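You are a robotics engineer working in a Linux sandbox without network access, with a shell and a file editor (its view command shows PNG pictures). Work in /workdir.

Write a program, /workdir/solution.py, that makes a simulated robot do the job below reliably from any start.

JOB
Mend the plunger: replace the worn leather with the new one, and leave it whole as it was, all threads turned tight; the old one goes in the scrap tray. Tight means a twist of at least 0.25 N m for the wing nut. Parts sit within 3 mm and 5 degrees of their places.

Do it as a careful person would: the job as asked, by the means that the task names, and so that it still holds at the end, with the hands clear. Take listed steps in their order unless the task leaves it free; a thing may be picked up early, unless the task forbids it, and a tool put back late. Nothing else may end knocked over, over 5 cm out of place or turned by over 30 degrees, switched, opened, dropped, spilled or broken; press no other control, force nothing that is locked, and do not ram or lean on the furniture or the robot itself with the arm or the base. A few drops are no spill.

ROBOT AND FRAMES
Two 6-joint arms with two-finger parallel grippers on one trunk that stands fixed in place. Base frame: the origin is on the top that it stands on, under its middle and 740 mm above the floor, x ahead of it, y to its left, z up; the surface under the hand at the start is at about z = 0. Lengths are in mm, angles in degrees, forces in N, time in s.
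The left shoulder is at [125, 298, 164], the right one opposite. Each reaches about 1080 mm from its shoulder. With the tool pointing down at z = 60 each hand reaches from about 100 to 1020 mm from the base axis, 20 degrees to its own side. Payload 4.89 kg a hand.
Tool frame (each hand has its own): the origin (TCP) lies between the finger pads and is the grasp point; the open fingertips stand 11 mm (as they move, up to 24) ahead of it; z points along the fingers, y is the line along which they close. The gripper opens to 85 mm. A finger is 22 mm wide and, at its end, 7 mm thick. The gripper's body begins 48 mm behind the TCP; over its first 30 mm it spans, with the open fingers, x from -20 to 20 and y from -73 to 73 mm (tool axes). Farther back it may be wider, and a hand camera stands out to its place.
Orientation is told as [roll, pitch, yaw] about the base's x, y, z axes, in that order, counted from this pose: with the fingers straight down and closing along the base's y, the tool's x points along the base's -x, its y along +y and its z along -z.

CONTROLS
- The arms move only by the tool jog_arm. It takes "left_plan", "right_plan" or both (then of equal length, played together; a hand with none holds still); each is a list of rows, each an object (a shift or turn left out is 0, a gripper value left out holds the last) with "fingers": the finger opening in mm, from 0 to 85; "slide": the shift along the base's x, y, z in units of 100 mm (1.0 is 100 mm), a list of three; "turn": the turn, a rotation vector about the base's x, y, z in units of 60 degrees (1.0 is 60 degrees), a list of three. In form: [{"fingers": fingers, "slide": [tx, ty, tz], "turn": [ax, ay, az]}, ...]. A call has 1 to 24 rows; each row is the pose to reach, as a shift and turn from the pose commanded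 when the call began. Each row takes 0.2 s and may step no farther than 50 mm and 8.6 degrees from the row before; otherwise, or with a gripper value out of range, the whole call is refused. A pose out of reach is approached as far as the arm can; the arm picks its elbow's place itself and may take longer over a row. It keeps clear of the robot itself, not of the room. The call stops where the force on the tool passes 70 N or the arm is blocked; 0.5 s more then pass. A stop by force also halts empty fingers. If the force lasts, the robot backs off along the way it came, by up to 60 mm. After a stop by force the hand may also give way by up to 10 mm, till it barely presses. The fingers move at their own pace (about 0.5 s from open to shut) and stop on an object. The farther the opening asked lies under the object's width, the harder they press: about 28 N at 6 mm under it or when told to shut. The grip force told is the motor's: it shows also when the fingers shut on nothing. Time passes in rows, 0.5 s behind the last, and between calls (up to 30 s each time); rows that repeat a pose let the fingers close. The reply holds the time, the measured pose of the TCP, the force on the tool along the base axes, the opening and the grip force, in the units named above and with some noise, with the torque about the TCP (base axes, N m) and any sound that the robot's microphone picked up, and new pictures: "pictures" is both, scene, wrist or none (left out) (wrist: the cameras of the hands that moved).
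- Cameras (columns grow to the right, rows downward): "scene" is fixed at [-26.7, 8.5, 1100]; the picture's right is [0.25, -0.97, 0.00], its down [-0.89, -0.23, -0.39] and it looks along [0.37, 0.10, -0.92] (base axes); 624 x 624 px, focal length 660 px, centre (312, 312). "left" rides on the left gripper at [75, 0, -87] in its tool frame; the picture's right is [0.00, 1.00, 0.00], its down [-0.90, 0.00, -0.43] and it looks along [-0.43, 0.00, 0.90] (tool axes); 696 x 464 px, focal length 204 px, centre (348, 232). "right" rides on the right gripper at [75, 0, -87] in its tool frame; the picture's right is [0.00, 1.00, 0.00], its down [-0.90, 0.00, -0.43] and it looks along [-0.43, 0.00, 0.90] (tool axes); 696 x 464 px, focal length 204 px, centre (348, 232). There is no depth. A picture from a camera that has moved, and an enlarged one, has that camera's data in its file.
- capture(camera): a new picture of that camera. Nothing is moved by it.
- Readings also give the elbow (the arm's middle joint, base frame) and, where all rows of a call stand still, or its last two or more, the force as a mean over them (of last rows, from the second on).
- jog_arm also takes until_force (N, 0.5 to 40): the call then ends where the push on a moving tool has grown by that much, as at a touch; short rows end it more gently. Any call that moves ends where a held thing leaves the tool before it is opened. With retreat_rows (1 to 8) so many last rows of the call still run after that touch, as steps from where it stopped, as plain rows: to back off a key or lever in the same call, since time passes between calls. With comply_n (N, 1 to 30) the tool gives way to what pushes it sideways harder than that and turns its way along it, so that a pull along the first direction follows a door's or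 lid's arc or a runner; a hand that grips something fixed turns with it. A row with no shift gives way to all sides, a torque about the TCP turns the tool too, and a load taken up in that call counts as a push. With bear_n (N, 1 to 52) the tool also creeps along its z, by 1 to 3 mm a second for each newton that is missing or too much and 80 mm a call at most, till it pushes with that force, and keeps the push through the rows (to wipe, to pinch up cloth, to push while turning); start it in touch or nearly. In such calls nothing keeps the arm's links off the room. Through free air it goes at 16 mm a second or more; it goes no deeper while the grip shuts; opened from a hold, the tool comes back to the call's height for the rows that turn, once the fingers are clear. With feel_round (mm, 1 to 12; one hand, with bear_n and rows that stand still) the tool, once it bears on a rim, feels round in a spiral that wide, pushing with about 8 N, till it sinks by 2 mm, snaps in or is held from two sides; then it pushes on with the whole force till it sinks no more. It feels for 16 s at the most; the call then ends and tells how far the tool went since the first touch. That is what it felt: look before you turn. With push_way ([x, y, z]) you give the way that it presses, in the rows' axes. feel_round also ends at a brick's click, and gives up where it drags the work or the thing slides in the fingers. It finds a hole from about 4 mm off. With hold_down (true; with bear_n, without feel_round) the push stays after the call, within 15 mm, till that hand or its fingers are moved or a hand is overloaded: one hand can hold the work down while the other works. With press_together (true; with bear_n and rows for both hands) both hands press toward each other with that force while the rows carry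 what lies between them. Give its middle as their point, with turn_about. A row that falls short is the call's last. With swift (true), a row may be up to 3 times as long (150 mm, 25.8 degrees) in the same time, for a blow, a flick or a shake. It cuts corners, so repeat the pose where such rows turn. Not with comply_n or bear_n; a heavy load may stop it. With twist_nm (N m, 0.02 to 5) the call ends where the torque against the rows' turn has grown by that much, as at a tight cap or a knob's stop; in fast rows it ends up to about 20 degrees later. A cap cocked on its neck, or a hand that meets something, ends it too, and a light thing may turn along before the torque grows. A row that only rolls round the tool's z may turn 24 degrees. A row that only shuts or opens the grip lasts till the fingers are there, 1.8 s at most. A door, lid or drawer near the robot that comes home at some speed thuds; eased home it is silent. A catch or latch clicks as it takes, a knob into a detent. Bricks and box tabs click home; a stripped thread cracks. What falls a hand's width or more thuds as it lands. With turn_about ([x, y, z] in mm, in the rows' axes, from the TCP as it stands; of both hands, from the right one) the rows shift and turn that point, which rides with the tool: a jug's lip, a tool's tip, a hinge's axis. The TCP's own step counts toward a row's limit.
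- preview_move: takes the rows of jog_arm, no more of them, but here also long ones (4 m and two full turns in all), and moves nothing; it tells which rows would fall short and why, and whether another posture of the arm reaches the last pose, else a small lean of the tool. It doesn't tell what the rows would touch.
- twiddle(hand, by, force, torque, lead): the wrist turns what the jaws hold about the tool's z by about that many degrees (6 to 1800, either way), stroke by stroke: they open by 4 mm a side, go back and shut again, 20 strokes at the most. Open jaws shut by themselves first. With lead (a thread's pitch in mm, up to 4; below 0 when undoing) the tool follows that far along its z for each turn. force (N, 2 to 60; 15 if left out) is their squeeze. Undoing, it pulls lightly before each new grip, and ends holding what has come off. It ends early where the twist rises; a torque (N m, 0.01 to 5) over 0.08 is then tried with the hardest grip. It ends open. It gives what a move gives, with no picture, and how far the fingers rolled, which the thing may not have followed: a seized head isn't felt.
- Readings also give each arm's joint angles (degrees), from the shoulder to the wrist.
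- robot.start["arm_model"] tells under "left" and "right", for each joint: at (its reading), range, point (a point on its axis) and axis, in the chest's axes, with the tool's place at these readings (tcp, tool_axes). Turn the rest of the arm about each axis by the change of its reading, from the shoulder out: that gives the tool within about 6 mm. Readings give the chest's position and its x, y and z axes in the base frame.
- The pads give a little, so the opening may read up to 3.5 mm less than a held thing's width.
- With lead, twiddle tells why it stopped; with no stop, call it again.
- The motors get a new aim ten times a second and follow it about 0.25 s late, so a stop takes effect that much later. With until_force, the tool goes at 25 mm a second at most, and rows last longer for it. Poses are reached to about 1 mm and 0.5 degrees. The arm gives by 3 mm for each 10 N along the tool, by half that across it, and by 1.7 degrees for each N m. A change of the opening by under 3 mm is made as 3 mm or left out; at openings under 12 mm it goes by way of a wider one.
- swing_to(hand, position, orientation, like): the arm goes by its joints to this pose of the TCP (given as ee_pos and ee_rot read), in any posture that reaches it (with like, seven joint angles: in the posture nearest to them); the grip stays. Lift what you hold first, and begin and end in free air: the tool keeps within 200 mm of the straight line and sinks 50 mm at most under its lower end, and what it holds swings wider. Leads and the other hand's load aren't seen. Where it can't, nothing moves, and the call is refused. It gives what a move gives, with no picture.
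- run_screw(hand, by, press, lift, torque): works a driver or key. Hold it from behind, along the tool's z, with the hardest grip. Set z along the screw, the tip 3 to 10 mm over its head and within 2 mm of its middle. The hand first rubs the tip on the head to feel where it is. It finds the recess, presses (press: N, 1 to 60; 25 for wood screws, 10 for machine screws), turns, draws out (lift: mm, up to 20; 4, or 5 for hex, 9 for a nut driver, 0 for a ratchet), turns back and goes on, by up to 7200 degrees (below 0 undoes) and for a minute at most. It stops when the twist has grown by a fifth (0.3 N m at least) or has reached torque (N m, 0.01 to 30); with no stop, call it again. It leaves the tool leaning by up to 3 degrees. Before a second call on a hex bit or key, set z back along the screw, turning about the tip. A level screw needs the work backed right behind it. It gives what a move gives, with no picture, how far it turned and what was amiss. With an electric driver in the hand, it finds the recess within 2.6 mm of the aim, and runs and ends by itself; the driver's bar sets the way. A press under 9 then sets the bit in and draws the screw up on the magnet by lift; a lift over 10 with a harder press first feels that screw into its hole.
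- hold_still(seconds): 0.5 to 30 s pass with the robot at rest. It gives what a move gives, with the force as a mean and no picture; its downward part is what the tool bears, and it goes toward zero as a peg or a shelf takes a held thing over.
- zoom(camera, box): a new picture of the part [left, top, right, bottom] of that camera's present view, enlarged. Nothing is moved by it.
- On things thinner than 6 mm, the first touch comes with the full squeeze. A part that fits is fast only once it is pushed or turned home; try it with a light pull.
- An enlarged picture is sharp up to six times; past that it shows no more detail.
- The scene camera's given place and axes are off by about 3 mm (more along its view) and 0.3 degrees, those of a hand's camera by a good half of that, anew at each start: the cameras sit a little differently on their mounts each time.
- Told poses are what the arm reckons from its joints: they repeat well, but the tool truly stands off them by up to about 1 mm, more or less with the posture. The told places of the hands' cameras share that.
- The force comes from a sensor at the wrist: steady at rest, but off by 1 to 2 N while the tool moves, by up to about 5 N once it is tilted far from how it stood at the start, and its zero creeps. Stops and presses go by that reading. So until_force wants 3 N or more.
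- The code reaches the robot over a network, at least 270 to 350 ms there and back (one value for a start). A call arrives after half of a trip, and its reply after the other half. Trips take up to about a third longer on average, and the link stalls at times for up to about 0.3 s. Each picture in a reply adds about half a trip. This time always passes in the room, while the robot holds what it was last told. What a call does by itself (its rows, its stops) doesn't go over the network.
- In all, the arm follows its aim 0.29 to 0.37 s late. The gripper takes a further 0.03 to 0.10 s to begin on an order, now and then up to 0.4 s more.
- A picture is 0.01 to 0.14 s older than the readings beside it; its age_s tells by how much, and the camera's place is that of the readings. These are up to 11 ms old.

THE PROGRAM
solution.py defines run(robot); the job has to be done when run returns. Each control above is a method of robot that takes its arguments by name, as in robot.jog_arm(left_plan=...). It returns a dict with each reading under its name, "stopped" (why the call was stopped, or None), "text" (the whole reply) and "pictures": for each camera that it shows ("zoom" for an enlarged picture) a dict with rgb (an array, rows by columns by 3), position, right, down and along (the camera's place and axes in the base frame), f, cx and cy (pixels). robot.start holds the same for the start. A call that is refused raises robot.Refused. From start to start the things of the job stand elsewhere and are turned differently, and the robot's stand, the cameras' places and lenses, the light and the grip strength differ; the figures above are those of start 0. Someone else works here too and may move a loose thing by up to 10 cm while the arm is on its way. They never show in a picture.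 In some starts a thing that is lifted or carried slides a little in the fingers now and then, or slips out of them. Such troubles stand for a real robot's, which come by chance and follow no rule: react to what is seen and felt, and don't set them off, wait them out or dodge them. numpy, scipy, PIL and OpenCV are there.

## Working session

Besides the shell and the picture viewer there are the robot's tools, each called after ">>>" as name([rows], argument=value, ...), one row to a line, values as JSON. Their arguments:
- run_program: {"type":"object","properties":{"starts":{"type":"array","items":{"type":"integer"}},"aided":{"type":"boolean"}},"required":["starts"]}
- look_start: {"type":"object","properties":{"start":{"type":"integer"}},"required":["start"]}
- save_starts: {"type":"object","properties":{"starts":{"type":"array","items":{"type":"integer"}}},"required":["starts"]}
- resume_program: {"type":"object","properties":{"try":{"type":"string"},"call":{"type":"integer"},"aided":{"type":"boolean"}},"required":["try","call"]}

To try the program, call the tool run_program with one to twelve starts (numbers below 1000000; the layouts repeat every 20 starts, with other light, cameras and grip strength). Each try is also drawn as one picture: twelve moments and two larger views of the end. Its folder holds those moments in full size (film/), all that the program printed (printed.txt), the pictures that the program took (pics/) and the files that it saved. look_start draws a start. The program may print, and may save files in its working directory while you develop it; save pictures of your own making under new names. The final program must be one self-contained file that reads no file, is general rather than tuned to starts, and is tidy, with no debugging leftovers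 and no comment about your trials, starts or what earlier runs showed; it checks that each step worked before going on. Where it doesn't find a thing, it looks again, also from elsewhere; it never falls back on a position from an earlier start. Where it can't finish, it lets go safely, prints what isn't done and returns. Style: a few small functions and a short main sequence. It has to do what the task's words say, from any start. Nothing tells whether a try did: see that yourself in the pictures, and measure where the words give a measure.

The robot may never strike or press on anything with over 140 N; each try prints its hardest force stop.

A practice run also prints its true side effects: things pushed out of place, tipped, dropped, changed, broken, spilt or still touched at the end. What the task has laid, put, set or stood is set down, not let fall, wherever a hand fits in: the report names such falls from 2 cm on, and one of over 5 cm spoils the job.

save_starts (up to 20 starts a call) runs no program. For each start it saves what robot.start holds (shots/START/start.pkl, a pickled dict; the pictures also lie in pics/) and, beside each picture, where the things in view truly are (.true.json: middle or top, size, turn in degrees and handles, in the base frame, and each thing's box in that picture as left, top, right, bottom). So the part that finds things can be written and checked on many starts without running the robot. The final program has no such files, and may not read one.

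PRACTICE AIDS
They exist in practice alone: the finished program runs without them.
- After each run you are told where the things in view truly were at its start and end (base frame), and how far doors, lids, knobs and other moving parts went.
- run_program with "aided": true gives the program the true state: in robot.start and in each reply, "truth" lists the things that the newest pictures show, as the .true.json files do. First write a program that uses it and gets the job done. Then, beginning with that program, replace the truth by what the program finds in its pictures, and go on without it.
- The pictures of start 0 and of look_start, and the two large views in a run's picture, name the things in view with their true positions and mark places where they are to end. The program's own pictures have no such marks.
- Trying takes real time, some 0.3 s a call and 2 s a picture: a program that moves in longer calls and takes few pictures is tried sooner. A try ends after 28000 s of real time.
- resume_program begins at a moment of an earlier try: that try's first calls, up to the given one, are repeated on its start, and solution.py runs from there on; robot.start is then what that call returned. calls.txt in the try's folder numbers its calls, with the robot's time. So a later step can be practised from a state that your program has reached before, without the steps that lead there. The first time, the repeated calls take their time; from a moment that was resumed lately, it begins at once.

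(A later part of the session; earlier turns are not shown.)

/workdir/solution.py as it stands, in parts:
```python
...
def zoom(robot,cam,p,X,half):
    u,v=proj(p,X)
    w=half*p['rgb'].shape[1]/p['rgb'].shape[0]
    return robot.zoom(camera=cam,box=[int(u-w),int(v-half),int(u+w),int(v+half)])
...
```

View /workdir/pics/m.png

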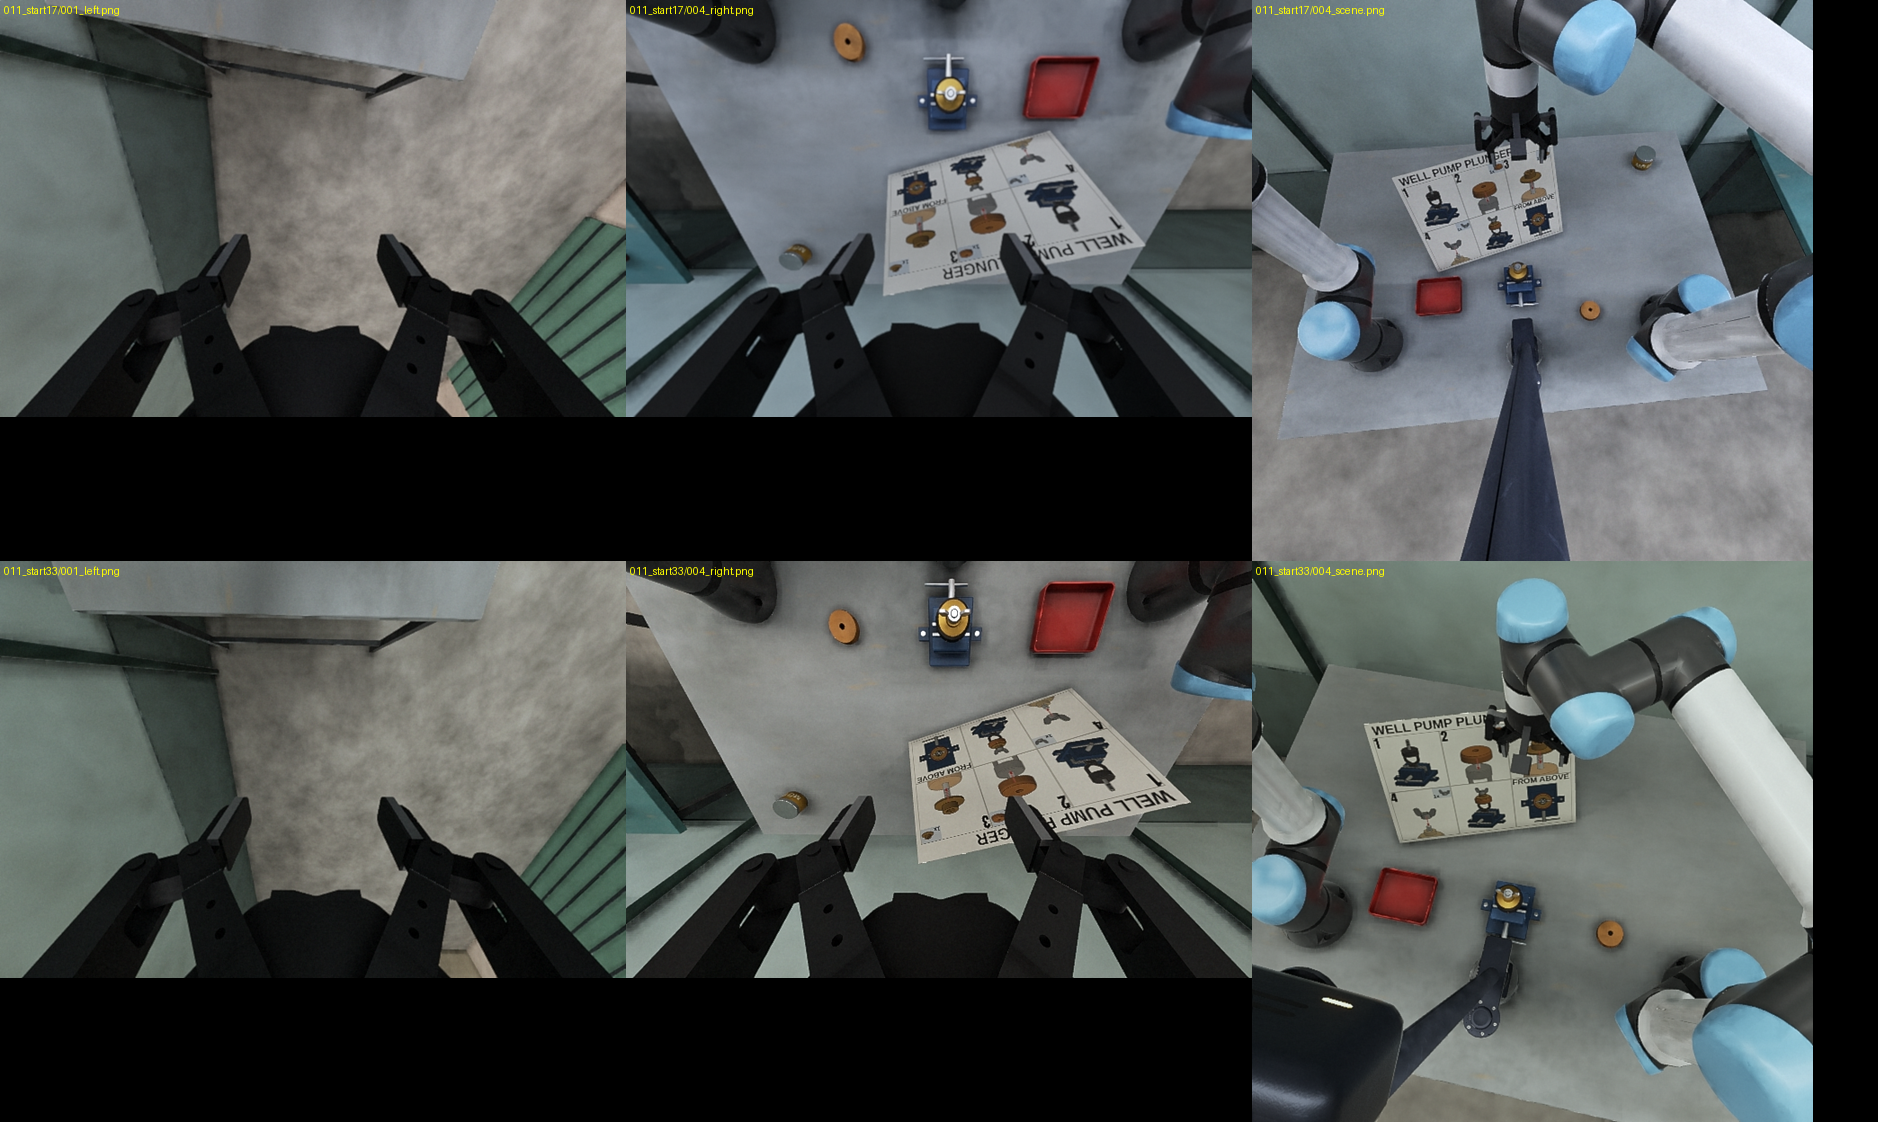

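```bash
cd /workdir; cat > dev/aid.py <<'E'
import numpy as np, json
from scipy.spatial.transform import Rotation as Rot
np.set_printoptions(precision=1,suppress=True,linewidth=200)
DOWN=np.diag([-1.,1,-1]); UP=np.array([0,0,1.])
LOG=[]
def turn(yaw,lean=0): return Rot.from_euler('ZY',[yaw,lean],degrees=True)
class Hand:
    def __init__(s,robot,side):
        s.robot,s.side=robot,side; s.reply=robot.start; s.yaw=0.; s.sync()
        p=robot.start['pictures'][side]; R=s.rot.as_matrix()@DOWN
        s.mount=R.T@(p['position']-s.pos); s.axes=np.array([p['right'],p['down'],p['along']])@R; s.f=p['f']
    def read(s,k): return np.array(s.reply[s.side+'_'+k],float)
    @property
    def pos(s): return s.read('ee_pos')
    @property
    def rot(s): return Rot.from_euler('xyz',s.read('ee_rot'),degrees=True)
    def sync(s):
        s.aim,s.aimrot=s.pos,s.rot
        y,s.lean,_=s.rot.as_euler('ZYX',degrees=True); s.yaw+=(y-s.yaw+180)%360-180
    def rows(s,poses):
        return [dict(slide=list((p-s.aim)/100),turn=list((turn(y,l)*s.aimrot.inv()).as_rotvec(degrees=True)/60),**({} if f is None else {'fingers':f})) for p,y,l,f in poses]
    def jog(s,poses,tag='jog',**kw):
        r=s.reply=s.robot.jog_arm(**{s.side+'_plan':s.rows(poses)},**kw)
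        y0=s.yaw
        s.aim,s.yaw,s.lean,_=poses[-1]; s.aimrot=turn(s.yaw,s.lean)
        bad=bool(r['stopped']) or 'out of reach' in r['text']
        if bad: s.yaw=(y0+s.yaw)/2
        if bad or 'bear_n' in kw: s.sync()
        h=s.side
        extra=[l[:110] for l in r['text'].split('\n') if not l.startswith(('time','left_','right_','chest','right joints','left joints','head'))]
        print(f"{tag} t={r['time']} p={r[h+'_ee_pos']} r={r[h+'_ee_rot']} F={r[h+'_ft_force']} Tz={r[h+'_torque'][2]} gap={r[h+'_finger_gap']} g={r[h+'_gripper_force']}".replace(', ',','),*extra)
        return not bad
    def line(s,pos=None,yaw=None,lean=None,fingers=None,step=40,deg=8):
        pos=s.aim if pos is None else np.array(pos,float); yaw=s.yaw if yaw is None else yaw; lean=s.lean if lean is None else lean
        n=int(max(1,np.ceil(np.linalg.norm(pos-s.aim)/step),np.ceil(np.hypot(yaw-s.yaw,lean-s.lean)/deg)))
        return [(s.aim+(pos-s.aim)*k,s.yaw+(yaw-s.yaw)*k,s.lean+(lean-s.lean)*k,fingers) for k in np.arange(1,n+1)/n]
    def move(s,pos=None,yaw=None,lean=None,fingers=None,step=40,deg=8,hold=0,tag='move',**kw):
        L=s.line(pos,yaw,lean,fingers,step,deg); L+=L[-1:]*hold
        for i in range(0,len(L),20):
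            if not s.jog(L[i:i+20],tag,**kw): return False
        return True
    def grip(s,w): s.move(fingers=w,hold=1,tag=f'grip{w}'); return float(s.read('finger_gap'))
    def look(s,X,radius,tag):
        R=s.rot.as_matrix()@DOWN; d=s.axes@(R.T@(np.array(X)-s.pos)-s.mount)
        u,v=348+s.f*d[0]/d[2],232+s.f*d[1]/d[2]; h=int(np.clip(s.f*radius/d[2],39,231)); w=h*3//2
        u=int(np.clip(u,w,696-w)); v=int(np.clip(v,h,464-h))
        r=s.robot.zoom(camera=s.side,box=[u-w,v-h,u+w,v+h])
        T={a['name']:a for a in r.get('truth',[])}
        LOG.append(dict(tag=tag,cam=list(r['pictures']['zoom']['position']),f=r['pictures']['zoom']['f'],pos=list(s.pos),rot=list(s.read('ee_rot')),gap=float(s.read('finger_gap')),truth=T))
        json.dump(LOG,open('log.json','w'))
        return T
def tell(T,n):
    a=T.get(n); print('   TRUE',n,*([a['centre'],'yaw',a['yaw'],'tilt',a['tilt']] if a else ['not seen']))
    return a
def park(robot):
    l=Hand(robot,'left'); B=np.array([60,420.]); d=l.pos[:2]-B
    r0,h0=np.hypot(*d),np.degrees(np.arctan2(d[1],d[0])); L=[]
    for k in np.arange(1,33)/32:
        h=h0+(112-h0)*k; r=r0+(420-r0)*min(1,2*k); z=l.pos[2]+(450-l.pos[2])*min(1,6*k)
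        L.append((np.array([*(B+r*np.array([np.cos(np.radians(h)),np.sin(np.radians(h))])),z]),h-h0,0,None))
    l.jog(L[:16]); l.jog(L[16:])
def at(p,z): return np.array([p[0],p[1],z],float)
def can(a,p,yaw,lean):
    rows=a.rows([(at(p,200),yaw,lean,None),(np.array(p,float),yaw,lean,None)])
    return 'every row is in reach' in a.robot.preview_move(right_plan=rows)['text']
class Lost(Exception): pass
def held(a,n,tag):
    T=a.look(a.pos-[0,0,12],48,'held '+n+' '+tag); t=tell(T,n)
    if t: print('   OFFSET',np.array(t['centre'])-a.pos)
    if not t or a.read('gripper_force')<3 or np.linalg.norm(np.array(t['centre'])-a.pos)>45:
        a.move(at(a.aim,300)); T=a.look(at(a.pos,0),500,'lost '+n); t=tell(T,n)
        if t:
            a.move(at(t['centre'],230),fingers=80); a.look(t['centre'],70,'fallen '+n)
        raise Lost(n)
    return np.array(t['centre'])-a.pos
def setdown(a,n,spot,z,half,opening,yaw=0):
    a.move(at(a.aim,200)); held(a,n,'lifted'); a.move(at(spot,200),yaw); o=held(a,n,'over spot')
    a.move(at(spot,z+half-o[2]+10)); a.move(a.aim-[0,0,18],step=1,until_force=3,tag='touch'); a.grip(opening)
    a.move(at(a.aim,90)); tell(a.look(at(spot,10),55,'laid '+n),n); a.move(at(a.aim,200))
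def fetch(a,n,near,z,opening,shut):
    yaw,lean=0,0
    for i in range(4):
        a.move(at(a.aim,200)); 
        opts=[(0,0),(90,0),(-90,0)]+[(y,l) for l in (15,25,35) for y in (90,60,120,30)]
        ok=next((o for o in opts if can(a,at(near,z),*o)),None); print('GRASP',n,ok)
        if ok is None: raise Lost('unreachable')
        yaw,lean=ok
        a.move(at(near,200),yaw,lean,fingers=opening)
        t=tell(a.look(near,160,'high '+n),n)
        if np.linalg.norm(np.array(t['centre'])[:2]-near[:2])>3: print('MOVED high',n); near=np.array(t['centre']); continue
        a.move(at(near,z+35)); t=tell(a.look(near,55,'near '+n),n)
        if np.linalg.norm(np.array(t['centre'])[:2]-near[:2])>3: print('MOVED near',n); near=np.array(t['centre']); continue
        if n=='wing nut': yaw=(t['yaw']+180)%180-90
        a.move(at(t['centre'],z),yaw,step=10,hold=1); a.grip(shut); a.move(at(a.aim,200)); held(a,n,'lifted'); return
def over(a,n,c,z,yaw):
    a.move(at(c,200),yaw); o=held(a,n,'over stud')
    a.move(at(c,z)-o,step=15,hold=1); o=held(a,n,'at stud'); a.move(at(c,z)-o,hold=1); return o
def run(robot):
    try: main(robot)
    except Lost as e: print('LOST',e)
def main(robot):
    park(robot); a=Hand(robot,'right')
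    a.move(at(a.aim,400)); a.move([260,-40,380],0,0)
    T=a.look([330,-40,0],900,'survey'); T0={t['name']:t for t in robot.start['truth']}; T0.update(T)
    c=np.array(T0['wing nut']['centre']); tray=np.array(T0['scrap']['top']); new=np.array(T0['new leather']['centre'])
    a.move(at(c,260),fingers=60)
    for yaw,z in ((0,230),(0,185),(180,185),(90,185)):
        a.move(at(c,z),yaw,deg=20 if z==a.aim[2] else 8,hold=1); a.look(at(c,125),48,'plunger')
    a.move(at(c,154),step=10,hold=1); a.grip(8)
    for k in range(4): a.move(yaw=a.yaw+3,deg=1.5,hold=1,tag='loosen')
    a.move(yaw=150,deg=6,tag='loosen'); a.grip(60); a.move(at(c,185)); t=tell(a.look(at(c,125),48,'loosened'),'wing nut')
    y0=(t['yaw']+180)%180-90; y0=y0-180 if y0>15 else y0; 
    if y0<-110: y0+=180
    span=180 if y0<15 else 180
    if y0>15:
        a.move(yaw=y0,deg=20); a.move(at(c,157),step=10); a.grip(38); a.move(yaw=180,deg=15); a.grip(60); y0=0
    a.move(yaw=y0,deg=20); z=157.; a.move(at(c,z),step=10)
    for k in range(20):
        a.grip(38); z+=.75
        a.move(at(c,z+1.5),y0+180,deg=20,hold=3,tag='undo')
        if a.read('ft_force')[2]>-2: break
        a.jog([(at(c,z),a.yaw,0,None),(at(c,z),a.yaw,0,60)]+[(at(c,z),y0+180-22.5*i,0,None) for i in range(1,9)],'back')
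    print('STROKES',k+1)
    a.move(a.aim+[0,0,15],step=3)
    A,B=c+[35,125,0],c+[-45,125,0]
    if B[0]<170: A,B=c+[100,110,0],c+[15,120,0]
    a.move(at(a.aim,200)); a.move(yaw=0,deg=20)
    setdown(a,'wing nut',A,0,12,60)
    a.move(at(c,200),0,fingers=40); a.move(at(c,175)); a.look(at(c,125),48,'plate on stud'); a.move(at(c,140.5),step=12,hold=1); a.grip(15); a.move(a.aim+[0,0,30],step=5)
    setdown(a,'follower plate',B,0,7.5,40)
    a.move(at(c,200),0,fingers=72); a.move(at(c,175)); a.look(at(c,112),48,'worn on stud'); a.move(at(c,117),step=12,hold=1); a.grip(48); a.move(a.aim+[0,0,45],step=5)
    a.move(at(a.aim,200)); held(a,'worn leather','lifted'); a.move(at(tray+[60,-20,0],200)); T=a.look(at(tray,20),140,'tray'); tell(T,'scrap tray')
    if 'scrap' in T: tray=np.array(T['scrap']['top'])
    setdown(a,'worn leather',tray,4,9,70)
    a.move(at(c,200),0); a.look(at(c,112),48,'bare')
    fetch(a,'new leather',new,25,75,46)
    o=over(a,'new leather',c,150,a.yaw); a.move(at(c,126)-o,step=1.5,until_force=4,tag='thread'); a.move(at(c,99)-o,step=1.5,until_force=5,tag='seat'); a.grip(72)
    a.move(at(a.aim,185)); a.move(yaw=0,lean=0); tell(a.look(at(c,112),48,'new on stud'),'new leather')
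    fetch(a,'follower plate',at(B,8),29,40,15)
    o=over(a,'follower plate',c,148,a.yaw); a.move(at(c,114)-o,step=1.5,until_force=4,tag='seat'); a.grip(40)
    a.move(at(a.aim,185)); tell(a.look(at(c,120),48,'plate on new'),'follower plate')
    fetch(a,'wing nut',at(A,12),31,60,38)
    o=over(a,'wing nut',c,154,180); a.move(at(c,141)-o,step=1,until_force=3,tag='seat')
    a.move(yaw=0,deg=12,bear_n=5,tag='start'); z=a.aim[2]; a.move(a.aim+[0,0,3],step=1,hold=3,tag='pull')
    if a.read('ft_force')[2]>-2: tell(a.look(at(c,140),48,'not caught'),'wing nut'); raise Lost('not caught')
    a.move(at(a.aim,z))
    for k in range(16):
        a.jog([(a.aim,a.yaw,0,60)]+[(at(c,z),22.5*i,0,None) for i in range(1,9)]+[(at(c,z),180,0,38)]*2,'back')
        z-=.75
        if not a.move(at(c,z),0,deg=10,twist_nm=.12,tag='do'): break
    y=a.yaw+90; y-=180*(y>190)
    a.grip(60); a.move(yaw=y,deg=20); a.move(at(c,154),step=10,hold=1); a.grip(8)
    for k in range(25):
        a.move(yaw=a.yaw-3,deg=1.5,hold=2,tag='tighten')
        if a.read('torque')[2]>.45: break
    a.move(yaw=a.yaw+2); a.grip(60); a.move(at(c,185)); T=a.look(at(c,125),48,'done')
    a.move(at(c,300))
    print('DONE')
E
cp dev/aid.py solution.py
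```

```text
(no output)
```

>>> run_program(starts=[5,0], aided=true)

```text
start 5: the program crashed; ended at 0 s after 1 calls; force stops 0; side effects: none; picture: runs/012_start5/film.png
truly, at the start (base frame, mm): new leather middle [135.0, -258.0, 9.0], turned -35.0 degrees; follower plate middle [205.0, -100.0, 119.0], turned -90.0 degrees; wing nut middle [205.0, -100.0, 138.0], turned -90.0 degrees; worn leather middle [205.0, -100.0, 103.0], turned -90.0 degrees; scrap top [185.0, 140.0, 4.0], turned -90.0 degrees; leaflet middle [504.0, -230.0, 133.0], turned -100.0 degrees; grease tin middle [640.0, -580.0, 25.0], turned -90.0 degrees
truly, at the end (base frame, mm): new leather middle [135.0, -258.0, 9.0], turned -35.0 degrees; follower plate middle [205.0, -100.0, 119.0], turned -90.0 degrees; wing nut middle [205.0, -100.0, 138.0], turned -90.0 degrees; worn leather middle [205.0, -100.0, 103.0], turned -90.0 degrees; scrap top [185.0, 140.0, 4.0], turned -90.0 degrees; leaflet middle [504.0, -230.0, 133.0], turned -100.0 degrees; grease tin middle [640.0, -580.0, 25.0], turned -90.0 degrees
Traceback (most recent call last):
  File "solution.py", line 99, in run
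    try: main(robot)
         ~~~~^^^^^^^
  File "solution.py", line 102, in main
    park(robot); a=Hand(robot,'right')
    ~~~~^^^^^^^
  File "solution.py", line 61, in park
    l.jog(L[:16]); l.jog(L[16:])
    ~~~~~^^^^^^^^
  File "solution.py", line 23, in jog
    r=s.reply=s.robot.jog_arm(**{s.side+'_plan':s.rows(poses)},**kw)
              ~~~~~~~~~~~~~~~^^^^^^^^^^^^^^^^^^^^^^^^^^^^^^^^^^^^^^^
Refused: row 1 steps farther than a row can; nothing moved

start 0: the program ran to its end; ended at 493 s after 226 calls; force stops 0; side effects: none; picture: runs/012_start0/film.png
truly, at the start (base frame, mm): new leather middle [378.0, -57.0, 9.0], turned -79.0 degrees; follower plate middle [255.0, 50.0, 119.0], turned -90.0 degrees; wing nut middle [255.0, 50.0, 138.0], turned -90.0 degrees; worn leather middle [255.0, 50.0, 103.0], turned -90.0 degrees; scrap top [235.0, 290.0, 4.0], turned -90.0 degrees; leaflet middle [591.0, -67.0, 133.0], turned -85.0 degrees
truly, at the end (base frame, mm): new leather middle [255.0, 50.0, 103.0], turned -79.0 degrees; follower plate middle [254.0, 50.0, 119.0], turned -90.0 degrees; wing nut middle [255.0, 50.0, 139.0], turned 73.0 degrees; worn leather middle [236.0, 290.0, 13.0], turned -90.0 degrees; scrap top [235.0, 290.0, 4.0], turned -90.0 degrees; scrap tray middle [235.0, 290.0, 14.0], turned -90.0 degrees; leaflet middle [591.0, -67.0, 133.0], turned -85.0 degrees
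0.3,2.0,0.1] Tz=-0.13 gap=46.7 g=27.6 stopped in row 18 (right hand): the torque grew by the amount asked; the commanded pose is now the measured on
grip60 t=450.3 p=[254.5,50.5,155.8] r=[0.0,0.2,0.7] F=[0.0,0.4,0.1] Tz=0.03 gap=60.3 g=0.0
move t=452.3 p=[254.5,50.5,155.7] r=[0.0,0.1,90.9] F=[-0.1,-0.1,0.9] Tz=0.0 gap=60.3 g=0.0
move t=453.7 p=[254.7,49.4,154.7] r=[0.0,0.1,90.9] F=[-0.5,0.4,0.5] Tz=0.04 gap=60.3 g=0.1
grip8 t=455.5 p=[254.8,49.3,153.9] r=[0.0,0.1,90.9] F=[1.5,0.1,0.7] Tz=-0.01 gap=19.7 g=27.6
tighten t=457.3 p=[254.7,49.3,154.0] r=[0.0,0.1,88.1] F=[0.2,0.3,0.7] Tz=0.18 gap=19.7 g=28.3
tighten t=459.1 p=[254.7,49.3,154.2] r=[0.0,0.1,85.1] F=[0.1,0.1,1.1] Tz=0.11 gap=19.7 g=27.9
tighten t=460.9 p=[254.6,49.3,154.4] r=[0.0,0.1,82.0] F=[0.0,-0.1,1.1] Tz=0.1 gap=19.7 g=27.6
tighten t=462.8 p=[254.7,49.5,154.5] r=[0.0,0.1,79.0] F=[-0.2,0.2,0.8] Tz=0.07 gap=19.1 g=27.9
tighten t=464.6 p=[254.6,49.5,154.6] r=[0.0,0.1,76.1] F=[-0.1,0.3,0.9] Tz=0.05 gap=19.1 g=27.1
tighten t=466.4 p=[254.7,49.7,154.8] r=[0.2,0.2,72.7] F=[-3.6,-1.1,3.0] Tz=0.0 gap=18.8 g=28.0
tighten t=468.2 p=[254.8,49.8,154.9] r=[0.2,0.2,69.9] F=[-0.6,-0.4,4.1] Tz=-0.01 gap=18.3 g=27.7
tighten t=470.0 p=[254.7,49.9,154.9] r=[0.2,0.1,66.9] F=[-0.8,-0.3,3.7] Tz=0.05 gap=18.3 g=27.0
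tighten t=471.8 p=[254.7,50.0,154.9] r=[0.3,0.1,64.1] F=[0.3,0.1,4.0] Tz=0.06 gap=18.0 g=26.5
tighten t=473.6 p=[254.7,50.0,154.9] r=[0.3,0.1,61.3] F=[-0.5,-0.4,4.4] Tz=0.14 gap=18.0 g=27.2
tighten t=475.4 p=[254.7,50.0,154.9] r=[0.3,0.1,58.3] F=[0.2,0.0,3.2] Tz=0.14 gap=18.0 g=26.7
tighten t=477.2 p=[254.7,50.0,155.1] r=[0.0,0.3,55.3] F=[-0.7,-0.9,4.4] Tz=0.23 gap=18.0 g=26.5
tighten t=478.9 p=[254.7,50.1,155.1] r=[0.0,0.3,52.3] F=[0.0,-0.2,3.8] Tz=0.29 gap=18.3 g=27.2
tighten t=480.7 p=[254.8,50.2,155.1] r=[0.0,0.3,49.3] F=[-0.4,-0.3,4.3] Tz=0.34 gap=18.3 g=28.5
tighten t=482.5 p=[254.7,50.1,155.1] r=[0.1,0.2,46.3] F=[-1.1,2.9,3.4] Tz=0.3 gap=18.8 g=27.7
tighten t=484.3 p=[254.8,50.2,155.2] r=[0.1,0.2,43.5] F=[0.2,0.3,3.3] Tz=0.39 gap=18.8 g=28.3
tighten t=486.1 p=[254.8,50.2,155.2] r=[0.1,0.1,40.8] F=[0.9,0.8,2.5] Tz=0.46 gap=18.8 g=27.6
move t=487.3 p=[254.9,50.2,155.2] r=[0.1,0.1,41.7] F=[-0.4,3.2,3.3] Tz=0.01 gap=18.8 g=28.3
grip60 t=489.6 p=[254.8,50.1,155.1] r=[0.2,0.1,41.9] F=[-0.2,0.0,0.7] Tz=0.01 gap=60.9 g=0.1
move t=490.8 p=[254.8,50.2,185.7] r=[0.2,0.0,41.9] F=[-0.1,0.0,0.2] Tz=-0.01 gap=60.9 g=0.2
move t=492.9 p=[254.6,49.8,300.0] r=[0.2,0.1,41.9] F=[-0.1,0.1,0.2] Tz=0.0 gap=60.9 g=0.2
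DONE
```

```bash
cd /workdir; ls runs/012_start0; grep -v -E '^(move|back|tighten|grip60|grip38)' runs/012_start0/printed.txt | sed -E 's/ r=\[([^,]*),([^,]*),([^]]*)\]/ yaw=\3/; s/ t=[0-9.]*//' | cut -c1-120 | awk '/^(undo|do) /{n++; if(n%4!=1 && $0 !~ /stopped/) next} {print}'
```

```text
calls.txt
film
film.png
log.json
pics
printed.txt
solution.py
jog p=[254.9,791.8,449.3] yaw=49.7 F=[0.3,0.5,0.1] Tz=0.0 gap=85.3 g=0.0
jog p=[-97.5,809.1,449.5] yaw=99.0 F=[0.1,-0.3,0.3] Tz=-0.02 gap=85.3 g=0.0
grip8 p=[254.8,50.2,154.1] yaw=90.2 F=[0.8,0.2,0.4] Tz=0.0 gap=19.7 g=28.1
loosen p=[254.8,50.2,154.1] yaw=92.6 F=[0.1,0.2,0.7] Tz=-0.13 gap=19.7 g=27.8
loosen p=[254.8,50.2,154.2] yaw=95.6 F=[-0.1,0.1,1.0] Tz=-0.08 gap=19.7 g=27.8
loosen p=[254.8,50.2,154.2] yaw=98.7 F=[0.0,0.2,0.9] Tz=-0.07 gap=19.7 g=28.0
loosen p=[254.8,50.2,154.2] yaw=101.8 F=[-0.1,0.2,0.7] Tz=-0.08 gap=19.7 g=27.5
loosen p=[255.0,50.4,154.4] yaw=149.9 F=[0.2,0.1,0.6] Tz=0.0 gap=19.7 g=27.3
   TRUE wing nut [255.0, 50.0, 139.0] yaw -32.0 tilt 0
undo p=[254.8,50.4,157.6] yaw=-179.7 F=[-0.2,4.1,-3.0] Tz=-0.04 gap=46.7 g=26.6
undo p=[254.5,50.3,160.7] yaw=-179.8 F=[-0.1,4.2,-2.6] Tz=-0.04 gap=46.7 g=27.2
undo p=[254.5,50.3,164.1] yaw=-179.7 F=[-0.3,4.3,-2.4] Tz=-0.04 gap=46.7 g=26.9
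STROKES 12
   TRUE wing nut [254.0, 50.0, 182.0] yaw -89.0 tilt 0
   OFFSET [ -0.8   0.  -16.8]
   TRUE wing nut [290.0, 174.0, 182.0] yaw -89.0 tilt 0
   OFFSET [  0.1  -0.7 -17.2]
touch p=[290.5,175.3,29.4] yaw=0.3 F=[-0.5,0.2,0.8] Tz=0.02 gap=46.7 g=27.4 stopped in row 12 (right hand): the force on
   TRUE wing nut [290.0, 175.0, 12.0] yaw -89.0 tilt 0
grip15 p=[254.3,49.7,140.5] yaw=-0.2 F=[0.3,0.8,0.6] Tz=0.02 gap=24.9 g=24.7
   TRUE follower plate [255.0, 49.0, 178.0] yaw -90.0 tilt 0
   OFFSET [  0.2  -0.7 -21.8]
   TRUE follower plate [210.0, 174.0, 178.0] yaw -90.0 tilt 0
   OFFSET [  0.8  -0.9 -21.9]
touch p=[209.7,174.7,29.1] yaw=-0.2 F=[-0.4,0.5,1.0] Tz=0.02 gap=24.9 g=25.1 stopped in row 14 (right hand): the force o
grip40 p=[209.6,174.7,29.1] yaw=-0.2 F=[0.0,0.4,0.2] Tz=0.01 gap=40.3 g=0.0
   TRUE follower plate [210.0, 174.0, 8.0] yaw -90.0 tilt 0
grip48 p=[254.7,49.6,117.3] yaw=-0.2 F=[0.4,0.2,1.2] Tz=0.01 gap=58.0 g=25.3
   TRUE worn leather [255.0, 50.0, 186.0] yaw -90.0 tilt 0
   OFFSET [  0.4   0.7 -14.7]
   TRUE scrap tray [235.0, 290.0, 14.0] yaw -90.0 tilt 0
   TRUE worn leather [295.0, 270.0, 185.0] yaw -90.0 tilt 0
   OFFSET [  0.5   0.1 -14.9]
   TRUE worn leather [236.0, 290.0, 185.0] yaw -90.0 tilt 0
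   OFFSET [  1.    0.1 -14.7]
touch p=[235.3,290.1,27.2] yaw=-0.2 F=[0.1,-0.1,0.9] Tz=0.02 gap=58.0 g=25.3 stopped in row 14 (right hand): the force o
grip70 p=[235.3,290.2,27.2] yaw=-0.2 F=[-0.2,-0.4,0.8] Tz=0.01 gap=70.5 g=0.0
   TRUE worn leather [236.0, 290.0, 13.0] yaw -90.0 tilt 0
GRASP new leather (0, 0)
   TRUE new leather [378.0, -57.0, 9.0] yaw -79.0 tilt 0
   TRUE new leather [378.0, -57.0, 9.0] yaw -79.0 tilt 0
grip46 p=[377.0,-57.4,25.7] yaw=0.3 F=[-0.4,-0.6,1.6] Tz=0.01 gap=51.9 g=24.8
   TRUE new leather [378.0, -58.0, 183.0] yaw -79.0 tilt 0
   OFFSET [  0.8  -0.6 -17.3]
   TRUE new leather [255.0, 50.0, 183.0] yaw -79.0 tilt 0
   OFFSET [  1.    0.1 -17.2]
   TRUE new leather [254.0, 49.0, 150.0] yaw -79.0 tilt 0
   OFFSET [  0.5  -0.7 -17.6]
thread p=[253.7,50.6,143.9] yaw=0.3 F=[-0.1,0.0,0.7] Tz=0.03 gap=51.9 g=24.7
seat p=[253.9,50.9,119.0] yaw=0.3 F=[0.3,0.0,0.9] Tz=0.03 gap=57.1 g=27.6 stopped in row 18 (right hand): the force on t
grip72 p=[253.9,50.9,119.0] yaw=0.3 F=[0.3,-0.1,0.6] Tz=0.03 gap=72.5 g=0.0
   TRUE new leather [255.0, 50.0, 103.0] yaw -79.0 tilt 0
GRASP follower plate (0, 0)
   TRUE follower plate [210.0, 174.0, 8.0] yaw -90.0 tilt 0
   TRUE follower plate [210.0, 174.0, 8.0] yaw -90.0 tilt 0
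grip15 p=[209.9,173.2,29.3] yaw=-0.2 F=[0.3,0.0,0.8] Tz=0.01 gap=24.9 g=24.5
   TRUE follower plate [210.0, 173.0, 178.0] yaw -90.0 tilt 0
   OFFSET [  0.2  -0.4 -22.2]
   TRUE follower plate [255.0, 49.0, 178.0] yaw -90.0 tilt 0
   OFFSET [ -0.5   0.  -21.7]
   TRUE follower plate [256.0, 49.0, 148.0] yaw -90.0 tilt 0
   OFFSET [  0.9  -0.8 -21.8]
seat p=[253.9,50.7,140.8] yaw=-0.2 F=[0.2,0.4,0.9] Tz=0.0 gap=24.9 g=24.8
seat p=[253.9,50.7,140.8] yaw=-0.2 F=[-0.2,-0.4,1.5] Tz=0.0 gap=24.9 g=24.9 stopped in row 2 (right hand): the force on 
grip40 p=[253.9,50.7,140.7] yaw=-0.2 F=[-0.1,-0.2,0.9] Tz=0.01 gap=40.3 g=0.2
   TRUE follower plate [254.0, 50.0, 119.0] yaw -90.0 tilt 0
GRASP wing nut (0, 0)
   TRUE wing nut [290.0, 175.0, 12.0] yaw -89.0 tilt 0
   TRUE wing nut [290.0, 175.0, 12.0] yaw -89.0 tilt 0
   TRUE wing nut [290.0, 174.0, 181.0] yaw -89.0 tilt 0
   OFFSET [ -0.1  -0.2 -19.1]
   TRUE wing nut [256.0, 49.0, 181.0] yaw 90.0 tilt 0
   OFFSET [  0.5  -0.4 -18.9]
   TRUE wing nut [255.0, 50.0, 154.0] yaw 90.0 tilt 0
   OFFSET [ -0.1  -0.4 -18.8]
seat p=[254.7,50.5,166.7] yaw=179.8 F=[-0.5,-0.6,0.6] Tz=0.0 gap=46.7 g=27.4 stopped in row 8 (right hand): the force on
start p=[254.8,50.4,165.7] yaw=0.4 F=[-1.4,-1.5,5.5] Tz=0.03 gap=46.7 g=27.9
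pull p=[254.8,50.4,165.7] yaw=0.5 F=[-0.4,0.3,-2.2] Tz=-0.01 gap=46.7 g=27.2
do p=[254.4,50.5,163.5] yaw=-0.1 F=[-4.1,2.6,2.6] Tz=0.06 gap=46.7 g=27.3
do p=[254.1,50.5,160.4] yaw=-0.5 F=[-4.7,2.4,-0.2] Tz=0.07 gap=46.7 g=27.1
do p=[254.5,50.3,157.6] yaw=-0.4 F=[-4.5,1.7,0.3] Tz=0.08 gap=46.7 g=27.8
do p=[254.5,50.5,155.8] yaw=0.6 F=[0.3,2.0,0.1] Tz=-0.13 gap=46.7 g=27.6 stopped in row 18 (right hand): the torque grew
grip8 p=[254.8,49.3,153.9] yaw=90.9 F=[1.5,0.1,0.7] Tz=-0.01 gap=19.7 g=27.6
DONE
```

```bash
cd /workdir; python3 - <<'E'
s=open('dev/aid.py').read()
s=s.replace("for k in np.arange(1,33)/32:","for k in np.arange(1,41)/40:").replace("l.jog(L[:16]); l.jog(L[16:])","l.jog(L[:20]); l.jog(L[20:])").replace("min(1,6*k)","min(1,5*k)")
s=s.replace("""    for k in range(25):
        a.move(yaw=a.yaw-3,deg=1.5,hold=2,tag='tighten')""","""    a.move(yaw=a.yaw-60,deg=2.5,twist_nm=.25,tag='snug')
    for k in range(25):
        a.move(yaw=a.yaw-3,deg=1.5,hold=2,tag='tighten')""")
s=s.replace("""    a.move(at(c,300))
    print('DONE')""","""    a.move(at(c,300))
    print('.'*2500); print('DONE')""")
s=s.replace("except Lost as e: print('LOST',e)","except Lost as e: print('.'*2500); print('LOST',e)")
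s=s.replace("print('.'*2500)","print(' '*2500)")
open('dev/aid.py','w').write(s)
E
cp dev/aid.py solution.py
```

```text
(no output)
```

>>> run_program(starts=[5,1,2,3,4,6,7,8], aided=true)

```text
start 5: the program ran to its end; ended at 73 s after 42 calls; force stops 0; side effects: none; picture: runs/013_start5/film.png
truly, at the start (base frame, mm): new leather middle [135.0, -258.0, 9.0], turned -35.0 degrees; follower plate middle [205.0, -100.0, 119.0], turned -90.0 degrees; wing nut middle [205.0, -100.0, 138.0], turned -90.0 degrees; worn leather middle [205.0, -100.0, 103.0], turned -90.0 degrees; scrap top [185.0, 140.0, 4.0], turned -90.0 degrees; leaflet middle [504.0, -230.0, 133.0], turned -100.0 degrees; grease tin middle [640.0, -580.0, 25.0], turned -90.0 degrees
truly, at the end (base frame, mm): new leather middle [135.0, -258.0, 9.0], turned -35.0 degrees; follower plate middle [205.0, -100.0, 119.0], turned -90.0 degrees; wing nut middle [205.0, -100.0, 140.0], turned -90.0 degrees; worn leather middle [205.0, -100.0, 103.0], turned -90.0 degrees; scrap top [185.0, 140.0, 4.0], turned -90.0 degrees; scrap tray middle [185.0, 140.0, 14.0], turned -90.0 degrees; leaflet middle [504.0, -230.0, 133.0], turned -100.0 degrees
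                                                                                                                                                                                                                                                                                                                                                                                                                                                                                                                                                                                                                                                                                                                                                                                                                                                                                                                                                                                                                                                                                                                                                                                                                                                                                                                                                                                                                                                                                                                                                                                                                                                                                                                                                                                                                                                                                                                                                                                                                                                                                                                                                                                                                                                                                                                                                                                                                                                                                                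                                                                                     
LOST wing nut

start 1: the program ran to its end; ended at 76 s after 42 calls; force stops 0; side effects: none; picture: runs/013_start1/film.png
truly, at the start (base frame, mm): new leather middle [165.0, -63.0, 9.0], turned 172.0 degrees; follower plate middle [305.0, -50.0, 119.0], turned -90.0 degrees; wing nut middle [305.0, -50.0, 138.0], turned -90.0 degrees; worn leather middle [305.0, -50.0, 103.0], turned -90.0 degrees; scrap top [285.0, 190.0, 4.0], turned -90.0 degrees; leaflet middle [545.0, -35.0, 133.0], turned -102.0 degrees; scrap tray middle [285.0, 190.0, 14.0], turned -90.0 degrees
truly, at the end (base frame, mm): new leather middle [165.0, -63.0, 9.0], turned 172.0 degrees; follower plate middle [305.0, -50.0, 119.0], turned -90.0 degrees; wing nut middle [305.0, -50.0, 140.0], turned -89.0 degrees; worn leather middle [305.0, -50.0, 103.0], turned -90.0 degrees; scrap top [285.0, 190.0, 4.0], turned -90.0 degrees; leaflet middle [545.0, -35.0, 133.0], turned -102.0 degrees; scrap tray middle [285.0, 190.0, 14.0], turned -90.0 degrees
                                                                                                                                                                                                                                                                                                                                                                                                                                                                                                                                                                                                                                                                                                                                                                                                                                                                                                                                                                                                                                                                                                                                                                                                                                                                             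                                                                                                                                                                                                                                                                                                                                                                                                                                                                                                                                                                                                                                                                                                                                                                                                                                                                                                                                                                                                                                                                                                                                                                                                                                                                                                        
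LOST wing nut

start 2: the program ran to its end; ended at 75 s after 42 calls; force stops 0; side effects: none; picture: runs/013_start2/film.png
truly, at the start (base frame, mm): new leather middle [321.0, -54.0, 9.0], turned 50.0 degrees; follower plate middle [205.0, 0.0, 119.0], turned -90.0 degrees; wing nut middle [205.0, 0.0, 138.0], turned -90.0 degrees; worn leather middle [205.0, 0.0, 103.0], turned -90.0 degrees; scrap top [185.0, 240.0, 4.0], turned -90.0 degrees; leaflet middle [540.0, -28.0, 133.0], turned -77.0 degrees; scrap tray middle [185.0, 240.0, 14.0], turned -90.0 degrees
truly, at the end (base frame, mm): new leather middle [321.0, -54.0, 9.0], turned 50.0 degrees; follower plate middle [205.0, 0.0, 119.0], turned -90.0 degrees; wing nut middle [205.0, 0.0, 140.0], turned -90.0 degrees; worn leather middle [205.0, 0.0, 103.0], turned -90.0 degrees; scrap top [185.0, 240.0, 4.0], turned -90.0 degrees; scrap tray middle [185.0, 240.0, 14.0], turned -90.0 degrees; leaflet middle [540.0, -28.0, 133.0], turned -77.0 degrees
                                                                                                                                                                                                                                                                                                                                                                                                                                                                                                                                                                                                                                                                                                                                                                                                                                                                                                                                                                                                                                                                                                                                                                                                                                                                                                                                                                                   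                                                                                                                                                                                                                                                                                                                                                                                                                                                                                                                                                                                                                                                                                                                                                                                                                                                                                                                                                                                                                                                                                                                                                                                                  
LOST wing nut

start 3: the program ran to its end; ended at 282 s after 152 calls; force stops 0; side effects: none; picture: runs/013_start3/film.png
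truly, at the start (base frame, mm): new leather middle [193.0, -94.0, 9.0], turned 21.0 degrees; follower plate middle [305.0, -100.0, 119.0], turned -90.0 degrees; wing nut middle [305.0, -100.0, 138.0], turned -90.0 degrees; worn leather middle [305.0, -100.0, 103.0], turned -90.0 degrees; scrap top [285.0, 140.0, 4.0], turned -90.0 degrees; leaflet middle [620.0, -103.0, 133.0], turned -107.0 degrees; scrap tray middle [285.0, 140.0, 14.0], turned -90.0 degrees
truly, at the end (base frame, mm): new leather middle [305.0, -99.0, 103.0], turned 56.0 degrees; follower plate middle [260.0, 26.0, 8.0], turned -87.0 degrees; wing nut middle [340.0, 25.0, 12.0], turned -89.0 degrees; worn leather middle [286.0, 140.0, 13.0], turned -90.0 degrees; scrap top [285.0, 140.0, 4.0], turned -90.0 degrees; scrap tray middle [285.0, 140.0, 14.0], turned -90.0 degrees; leaflet middle [620.0, -103.0, 133.0], turned -107.0 degrees
                                                                                                                                                                                                                                                                                                                                                                                                                                                                                                                                                                                                                                                                                                                                                                                                                                                                                                                                                                                                                                                                                                                                                                                                                                                                                                                                                                                                                                                                                                                           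                                                                                                                                                                                                                                                                                                                                                                                                                                                                                                                                                                                                                                                                                                                                                                                                                                                                                                                                                                                                                                                    
LOST follower plate

start 4: the program ran to its end; ended at 84 s after 45 calls; force stops 0; side effects: none; picture: runs/013_start4/film.png
truly, at the start (base frame, mm): new leather middle [154.0, -163.0, 9.0], turned 83.0 degrees; follower plate middle [305.0, -150.0, 119.0], turned -90.0 degrees; wing nut middle [305.0, -150.0, 138.0], turned -90.0 degrees; worn leather middle [305.0, -150.0, 103.0], turned -90.0 degrees; scrap top [285.0, 90.0, 4.0], turned -90.0 degrees; leaflet middle [557.0, -146.0, 133.0], turned -107.0 degrees
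truly, at the end (base frame, mm): new leather middle [154.0, -163.0, 9.0], turned 83.0 degrees; follower plate middle [305.0, -150.0, 119.0], turned -90.0 degrees; wing nut middle [305.0, -150.0, 141.0], turned 90.0 degrees; worn leather middle [305.0, -150.0, 103.0], turned -90.0 degrees; scrap top [285.0, 90.0, 4.0], turned -90.0 degrees; leaflet middle [557.0, -146.0, 133.0], turned -107.0 degrees; scrap tray middle [285.0, 90.0, 14.0], turned -90.0 degrees
                                                                                                                                                                                                                                                                                                                                                                                                                                                                                                                                                                                                                                                                                                                                                                                                                                                                                                                                                                                                                                                                                                                                                                                                                                                                                                                                                                                                                                                                                                                                                                                                                                                                                                                                                                                                                                                                                                                                                                                                             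                                                                                                                                                                                                                                                                                                                                                                                                                                                                                                                                                                        
LOST wing nut

start 6: the program ran to its end; ended at 152 s after 69 calls; force stops 0; side effects: none; picture: runs/013_start6/film.png
truly, at the start (base frame, mm): new leather middle [97.0, -191.0, 9.0], turned -126.0 degrees; follower plate middle [205.0, -100.0, 119.0], turned -90.0 degrees; wing nut middle [205.0, -100.0, 138.0], turned -90.0 degrees; worn leather middle [205.0, -100.0, 103.0], turned -90.0 degrees; scrap top [185.0, 140.0, 4.0], turned -90.0 degrees; leaflet middle [447.0, 11.0, 133.0], turned -98.0 degrees; grease tin middle [640.0, -580.0, 25.0], turned -90.0 degrees
truly, at the end (base frame, mm): new leather middle [97.0, -191.0, 9.0], turned -126.0 degrees; follower plate middle [205.0, -100.0, 119.0], turned -90.0 degrees; wing nut middle [205.0, -100.0, 147.0], turned 90.0 degrees; worn leather middle [205.0, -100.0, 103.0], turned -90.0 degrees; scrap top [185.0, 140.0, 4.0], turned -90.0 degrees; leaflet middle [447.0, 11.0, 133.0], turned -98.0 degrees; scrap tray middle [185.0, 140.0, 14.0], turned -90.0 degrees
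                                                                                                                                                                                                                                                                                                                                                                                                                                                                                                                                                                                                                                                                                                                                                                                                                                                                                                                                                                                                                                                                                                                                                                                                                                                                                                                                                                                                                                                                                                                                                                                                                                                                                                                                                                                                                                                                                                                                                                                                                                                                                                                                                                                                                                                                                                                                                                                                                                                                                                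                                                                                     
LOST wing nut

start 7: the program ran to its end; ended at 453 s after 212 calls; force stops 0; side effects: none; picture: runs/013_start7/film.png
truly, at the start (base frame, mm): new leather middle [63.0, -152.0, 9.0], turned -51.0 degrees; follower plate middle [305.0, -100.0, 119.0], turned -90.0 degrees; wing nut middle [305.0, -100.0, 138.0], turned -90.0 degrees; worn leather middle [305.0, -100.0, 103.0], turned -90.0 degrees; scrap top [285.0, 140.0, 4.0], turned -90.0 degrees; leaflet middle [595.0, -107.0, 133.0], turned -74.0 degrees; scrap tray middle [285.0, 140.0, 14.0], turned -90.0 degrees
truly, at the end (base frame, mm): new leather middle [305.0, -100.0, 103.0], turned -52.0 degrees; follower plate middle [305.0, -100.0, 119.0], turned -84.0 degrees; wing nut middle [305.0, -100.0, 139.0], turned 81.0 degrees; worn leather middle [285.0, 140.0, 13.0], turned -90.0 degrees; scrap top [285.0, 140.0, 4.0], turned -90.0 degrees; leaflet middle [595.0, -107.0, 133.0], turned -74.0 degrees; scrap tray middle [285.0, 140.0, 14.0], turned -90.0 degrees
                                                                                                                                                                                                                                                                                                                                                                                                                                                                                                                                                                                                                                                                                                                                                                                                                                                                                                                                                                                                                                                                                                                                                                                                                                                                     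                                                                                                                                                                                                                                                                                                                                                                                                                                                                                                                                                                                                                                                                                                                                                                                                                                                                                                                                                                                                                                                                                                                                                                                                                                                                                                                         
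DONE

start 8: the program ran to its end; ended at 93 s after 48 calls; force stops 0; side effects: none; picture: runs/013_start8/film.png
truly, at the start (base frame, mm): new leather middle [160.0, -139.0, 9.0], turned 8.0 degrees; follower plate middle [255.0, 50.0, 119.0], turned -90.0 degrees; wing nut middle [255.0, 50.0, 138.0], turned -90.0 degrees; worn leather middle [255.0, 50.0, 103.0], turned -90.0 degrees; scrap top [235.0, 290.0, 4.0], turned -90.0 degrees; leaflet middle [529.0, 56.0, 133.0], turned -102.0 degrees
truly, at the end (base frame, mm): new leather middle [160.0, -139.0, 9.0], turned 8.0 degrees; follower plate middle [255.0, 50.0, 119.0], turned -90.0 degrees; wing nut middle [255.0, 50.0, 141.0], turned -90.0 degrees; worn leather middle [255.0, 50.0, 103.0], turned -90.0 degrees; scrap top [235.0, 290.0, 4.0], turned -90.0 degrees; leaflet middle [529.0, 56.0, 133.0], turned -102.0 degrees; scrap tray middle [235.0, 290.0, 14.0], turned -90.0 degrees
                                                                                                                                                                                                                                                                                                                                                                                                                                                                                                                                                                                                                                                                                                                                                                                                                                                                                                                                                                                                                                                                                                                                                                                                                                                                                                                                                                                                                                                    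                                                                                                                                                                                                                                                                                                                                                                                                                                                                                                                                                                                                                                                                                                                                                                                                                                                                                                                                                                                                                                                                                                                                 
LOST wing nut
```

```bash
cd /workdir; for d in runs/013_start*; do echo == $d; grep -E 'GRASP|MOVED|LOST|STROKES|reach|left the tool|sound|thud|crack' $d/printed.txt | cut -c1-230 | tr '\n' ';'; echo; grep OFFSET $d/printed.txt | sed 's/   OFFSET//; s/  */ /g' | tr -d '\n'; echo; done
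```

```text
== runs/013_start1
STROKES 1;move t=67.0 p=[305.4,-50.0,180.6] r=[0.2,0.1,-179.7] F=[0.3,0.1,0.4] Tz=-0.03 gap=38.4 g=0.1 stopped in row 1 (right hand): the held thing left the tool; the commanded pose is now the measured one;LOST wing nut;
 [ -0.3 0. -60. ]
== runs/013_start2
STROKES 1;move t=65.4 p=[205.3,-0.4,200.0] r=[-0.1,0.2,-179.8] F=[0.5,0.5,-1.1] Tz=0.0 gap=38.5 g=0.0 stopped in row 1 (right hand): the held thing left the tool; the commanded pose is now the measured one;LOST wing nut;
 [ -0.5 0.2 -60. ]
== runs/013_start3
STROKES 12;GRASP new leather (0, 0);GRASP follower plate (0, 0);grip15 t=275.0 p=[266.9,32.8,29.5] r=[3.3,-2.0,0.0] F=[-0.1,1.0,3.3] Tz=0.02 gap=21.2 g=7.0 stopped in row 1 (right hand): the held thing left the tool; the commanded pose is now the measured one;LOST follower plate;
 [ 0.1 -0.8 -17.2] [ 0.4 -0.8 -17.2] [ -0.3 -0.5 -22.5] [ -0.4 -1.1 -21.3] [ 0.4 -0.7 -14.5] [ 0.3 -0.2 -14.3] [ 0. 0.4 -13.5] [ -0.6 -0.4 -17. ] [ 0.3 -0.6 -16.9] [ -0.1 0. -16.8] [ -6.4 -6.1 -191.6]
== runs/013_start4
STROKES 2;move t=75.3 p=[305.4,-149.8,200.2] r=[-0.3,0.3,-180.0] F=[-0.2,0.2,0.0] Tz=0.0 gap=35.3 g=0.1 stopped in row 1 (right hand): the held thing left the tool; the commanded pose is now the measured one;LOST wing nut;
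 [ -0.7 -0.1 -59.2]
== runs/013_start5
STROKES 1;move t=64.0 p=[205.0,-100.2,200.5] r=[-0.1,0.0,179.9] F=[0.1,0.4,0.0] Tz=0.0 gap=37.5 g=0.1 stopped in row 1 (right hand): the held thing left the tool; the commanded pose is now the measured one;LOST wing nut;
 [ 0. 0.3 -60.5]
== runs/013_start6
STROKES 10;move t=141.6 p=[205.4,-100.2,181.5] r=[0.0,-0.2,-180.0] F=[0.1,0.3,-0.1] Tz=-0.01 gap=37.6 g=0.1 stopped in row 5 (right hand): the held thing left the tool; the commanded pose is now the measured one;LOST wing nut;
 [ -0.2 0.2 -52.9]
== runs/013_start7
STROKES 12;GRASP new leather (0, 0);GRASP follower plate (0, 0);GRASP wing nut (0, 0);
 [ -0.1 0.2 -17.6] [ -0.5 0.4 -17.9] [ 0.2 -0.1 -21.1] [ 0.4 -0.7 -22.9] [ -0.1 0.5 -14.5] [ 0.4 0.1 -13.8] [ 0.7 -0.4 -14.1] [ -0.7 -0.2 -17.1] [ -0.8 0. -17.2] [ -0.8 0.5 -17. ] [ 1.1 -0.2 -21.3] [ 0.9 0.2 -21.6] [ 0.9 -0.2 -21.7] [ -0.8 1. -19.2] [ 0.1 0.7 -19.6] [ 0.1 0.5 -18.8]
== runs/013_start8
STROKES 3;move t=83.2 p=[255.1,50.2,182.4] r=[-0.1,-0.2,179.9] F=[0.8,0.0,-0.5] Tz=0.01 gap=38.4 g=0.1 stopped in row 1 (right hand): the held thing left the tool; the commanded pose is now the measured one;LOST wing nut;
 [ 0.1 -0.4 -59.1]
```

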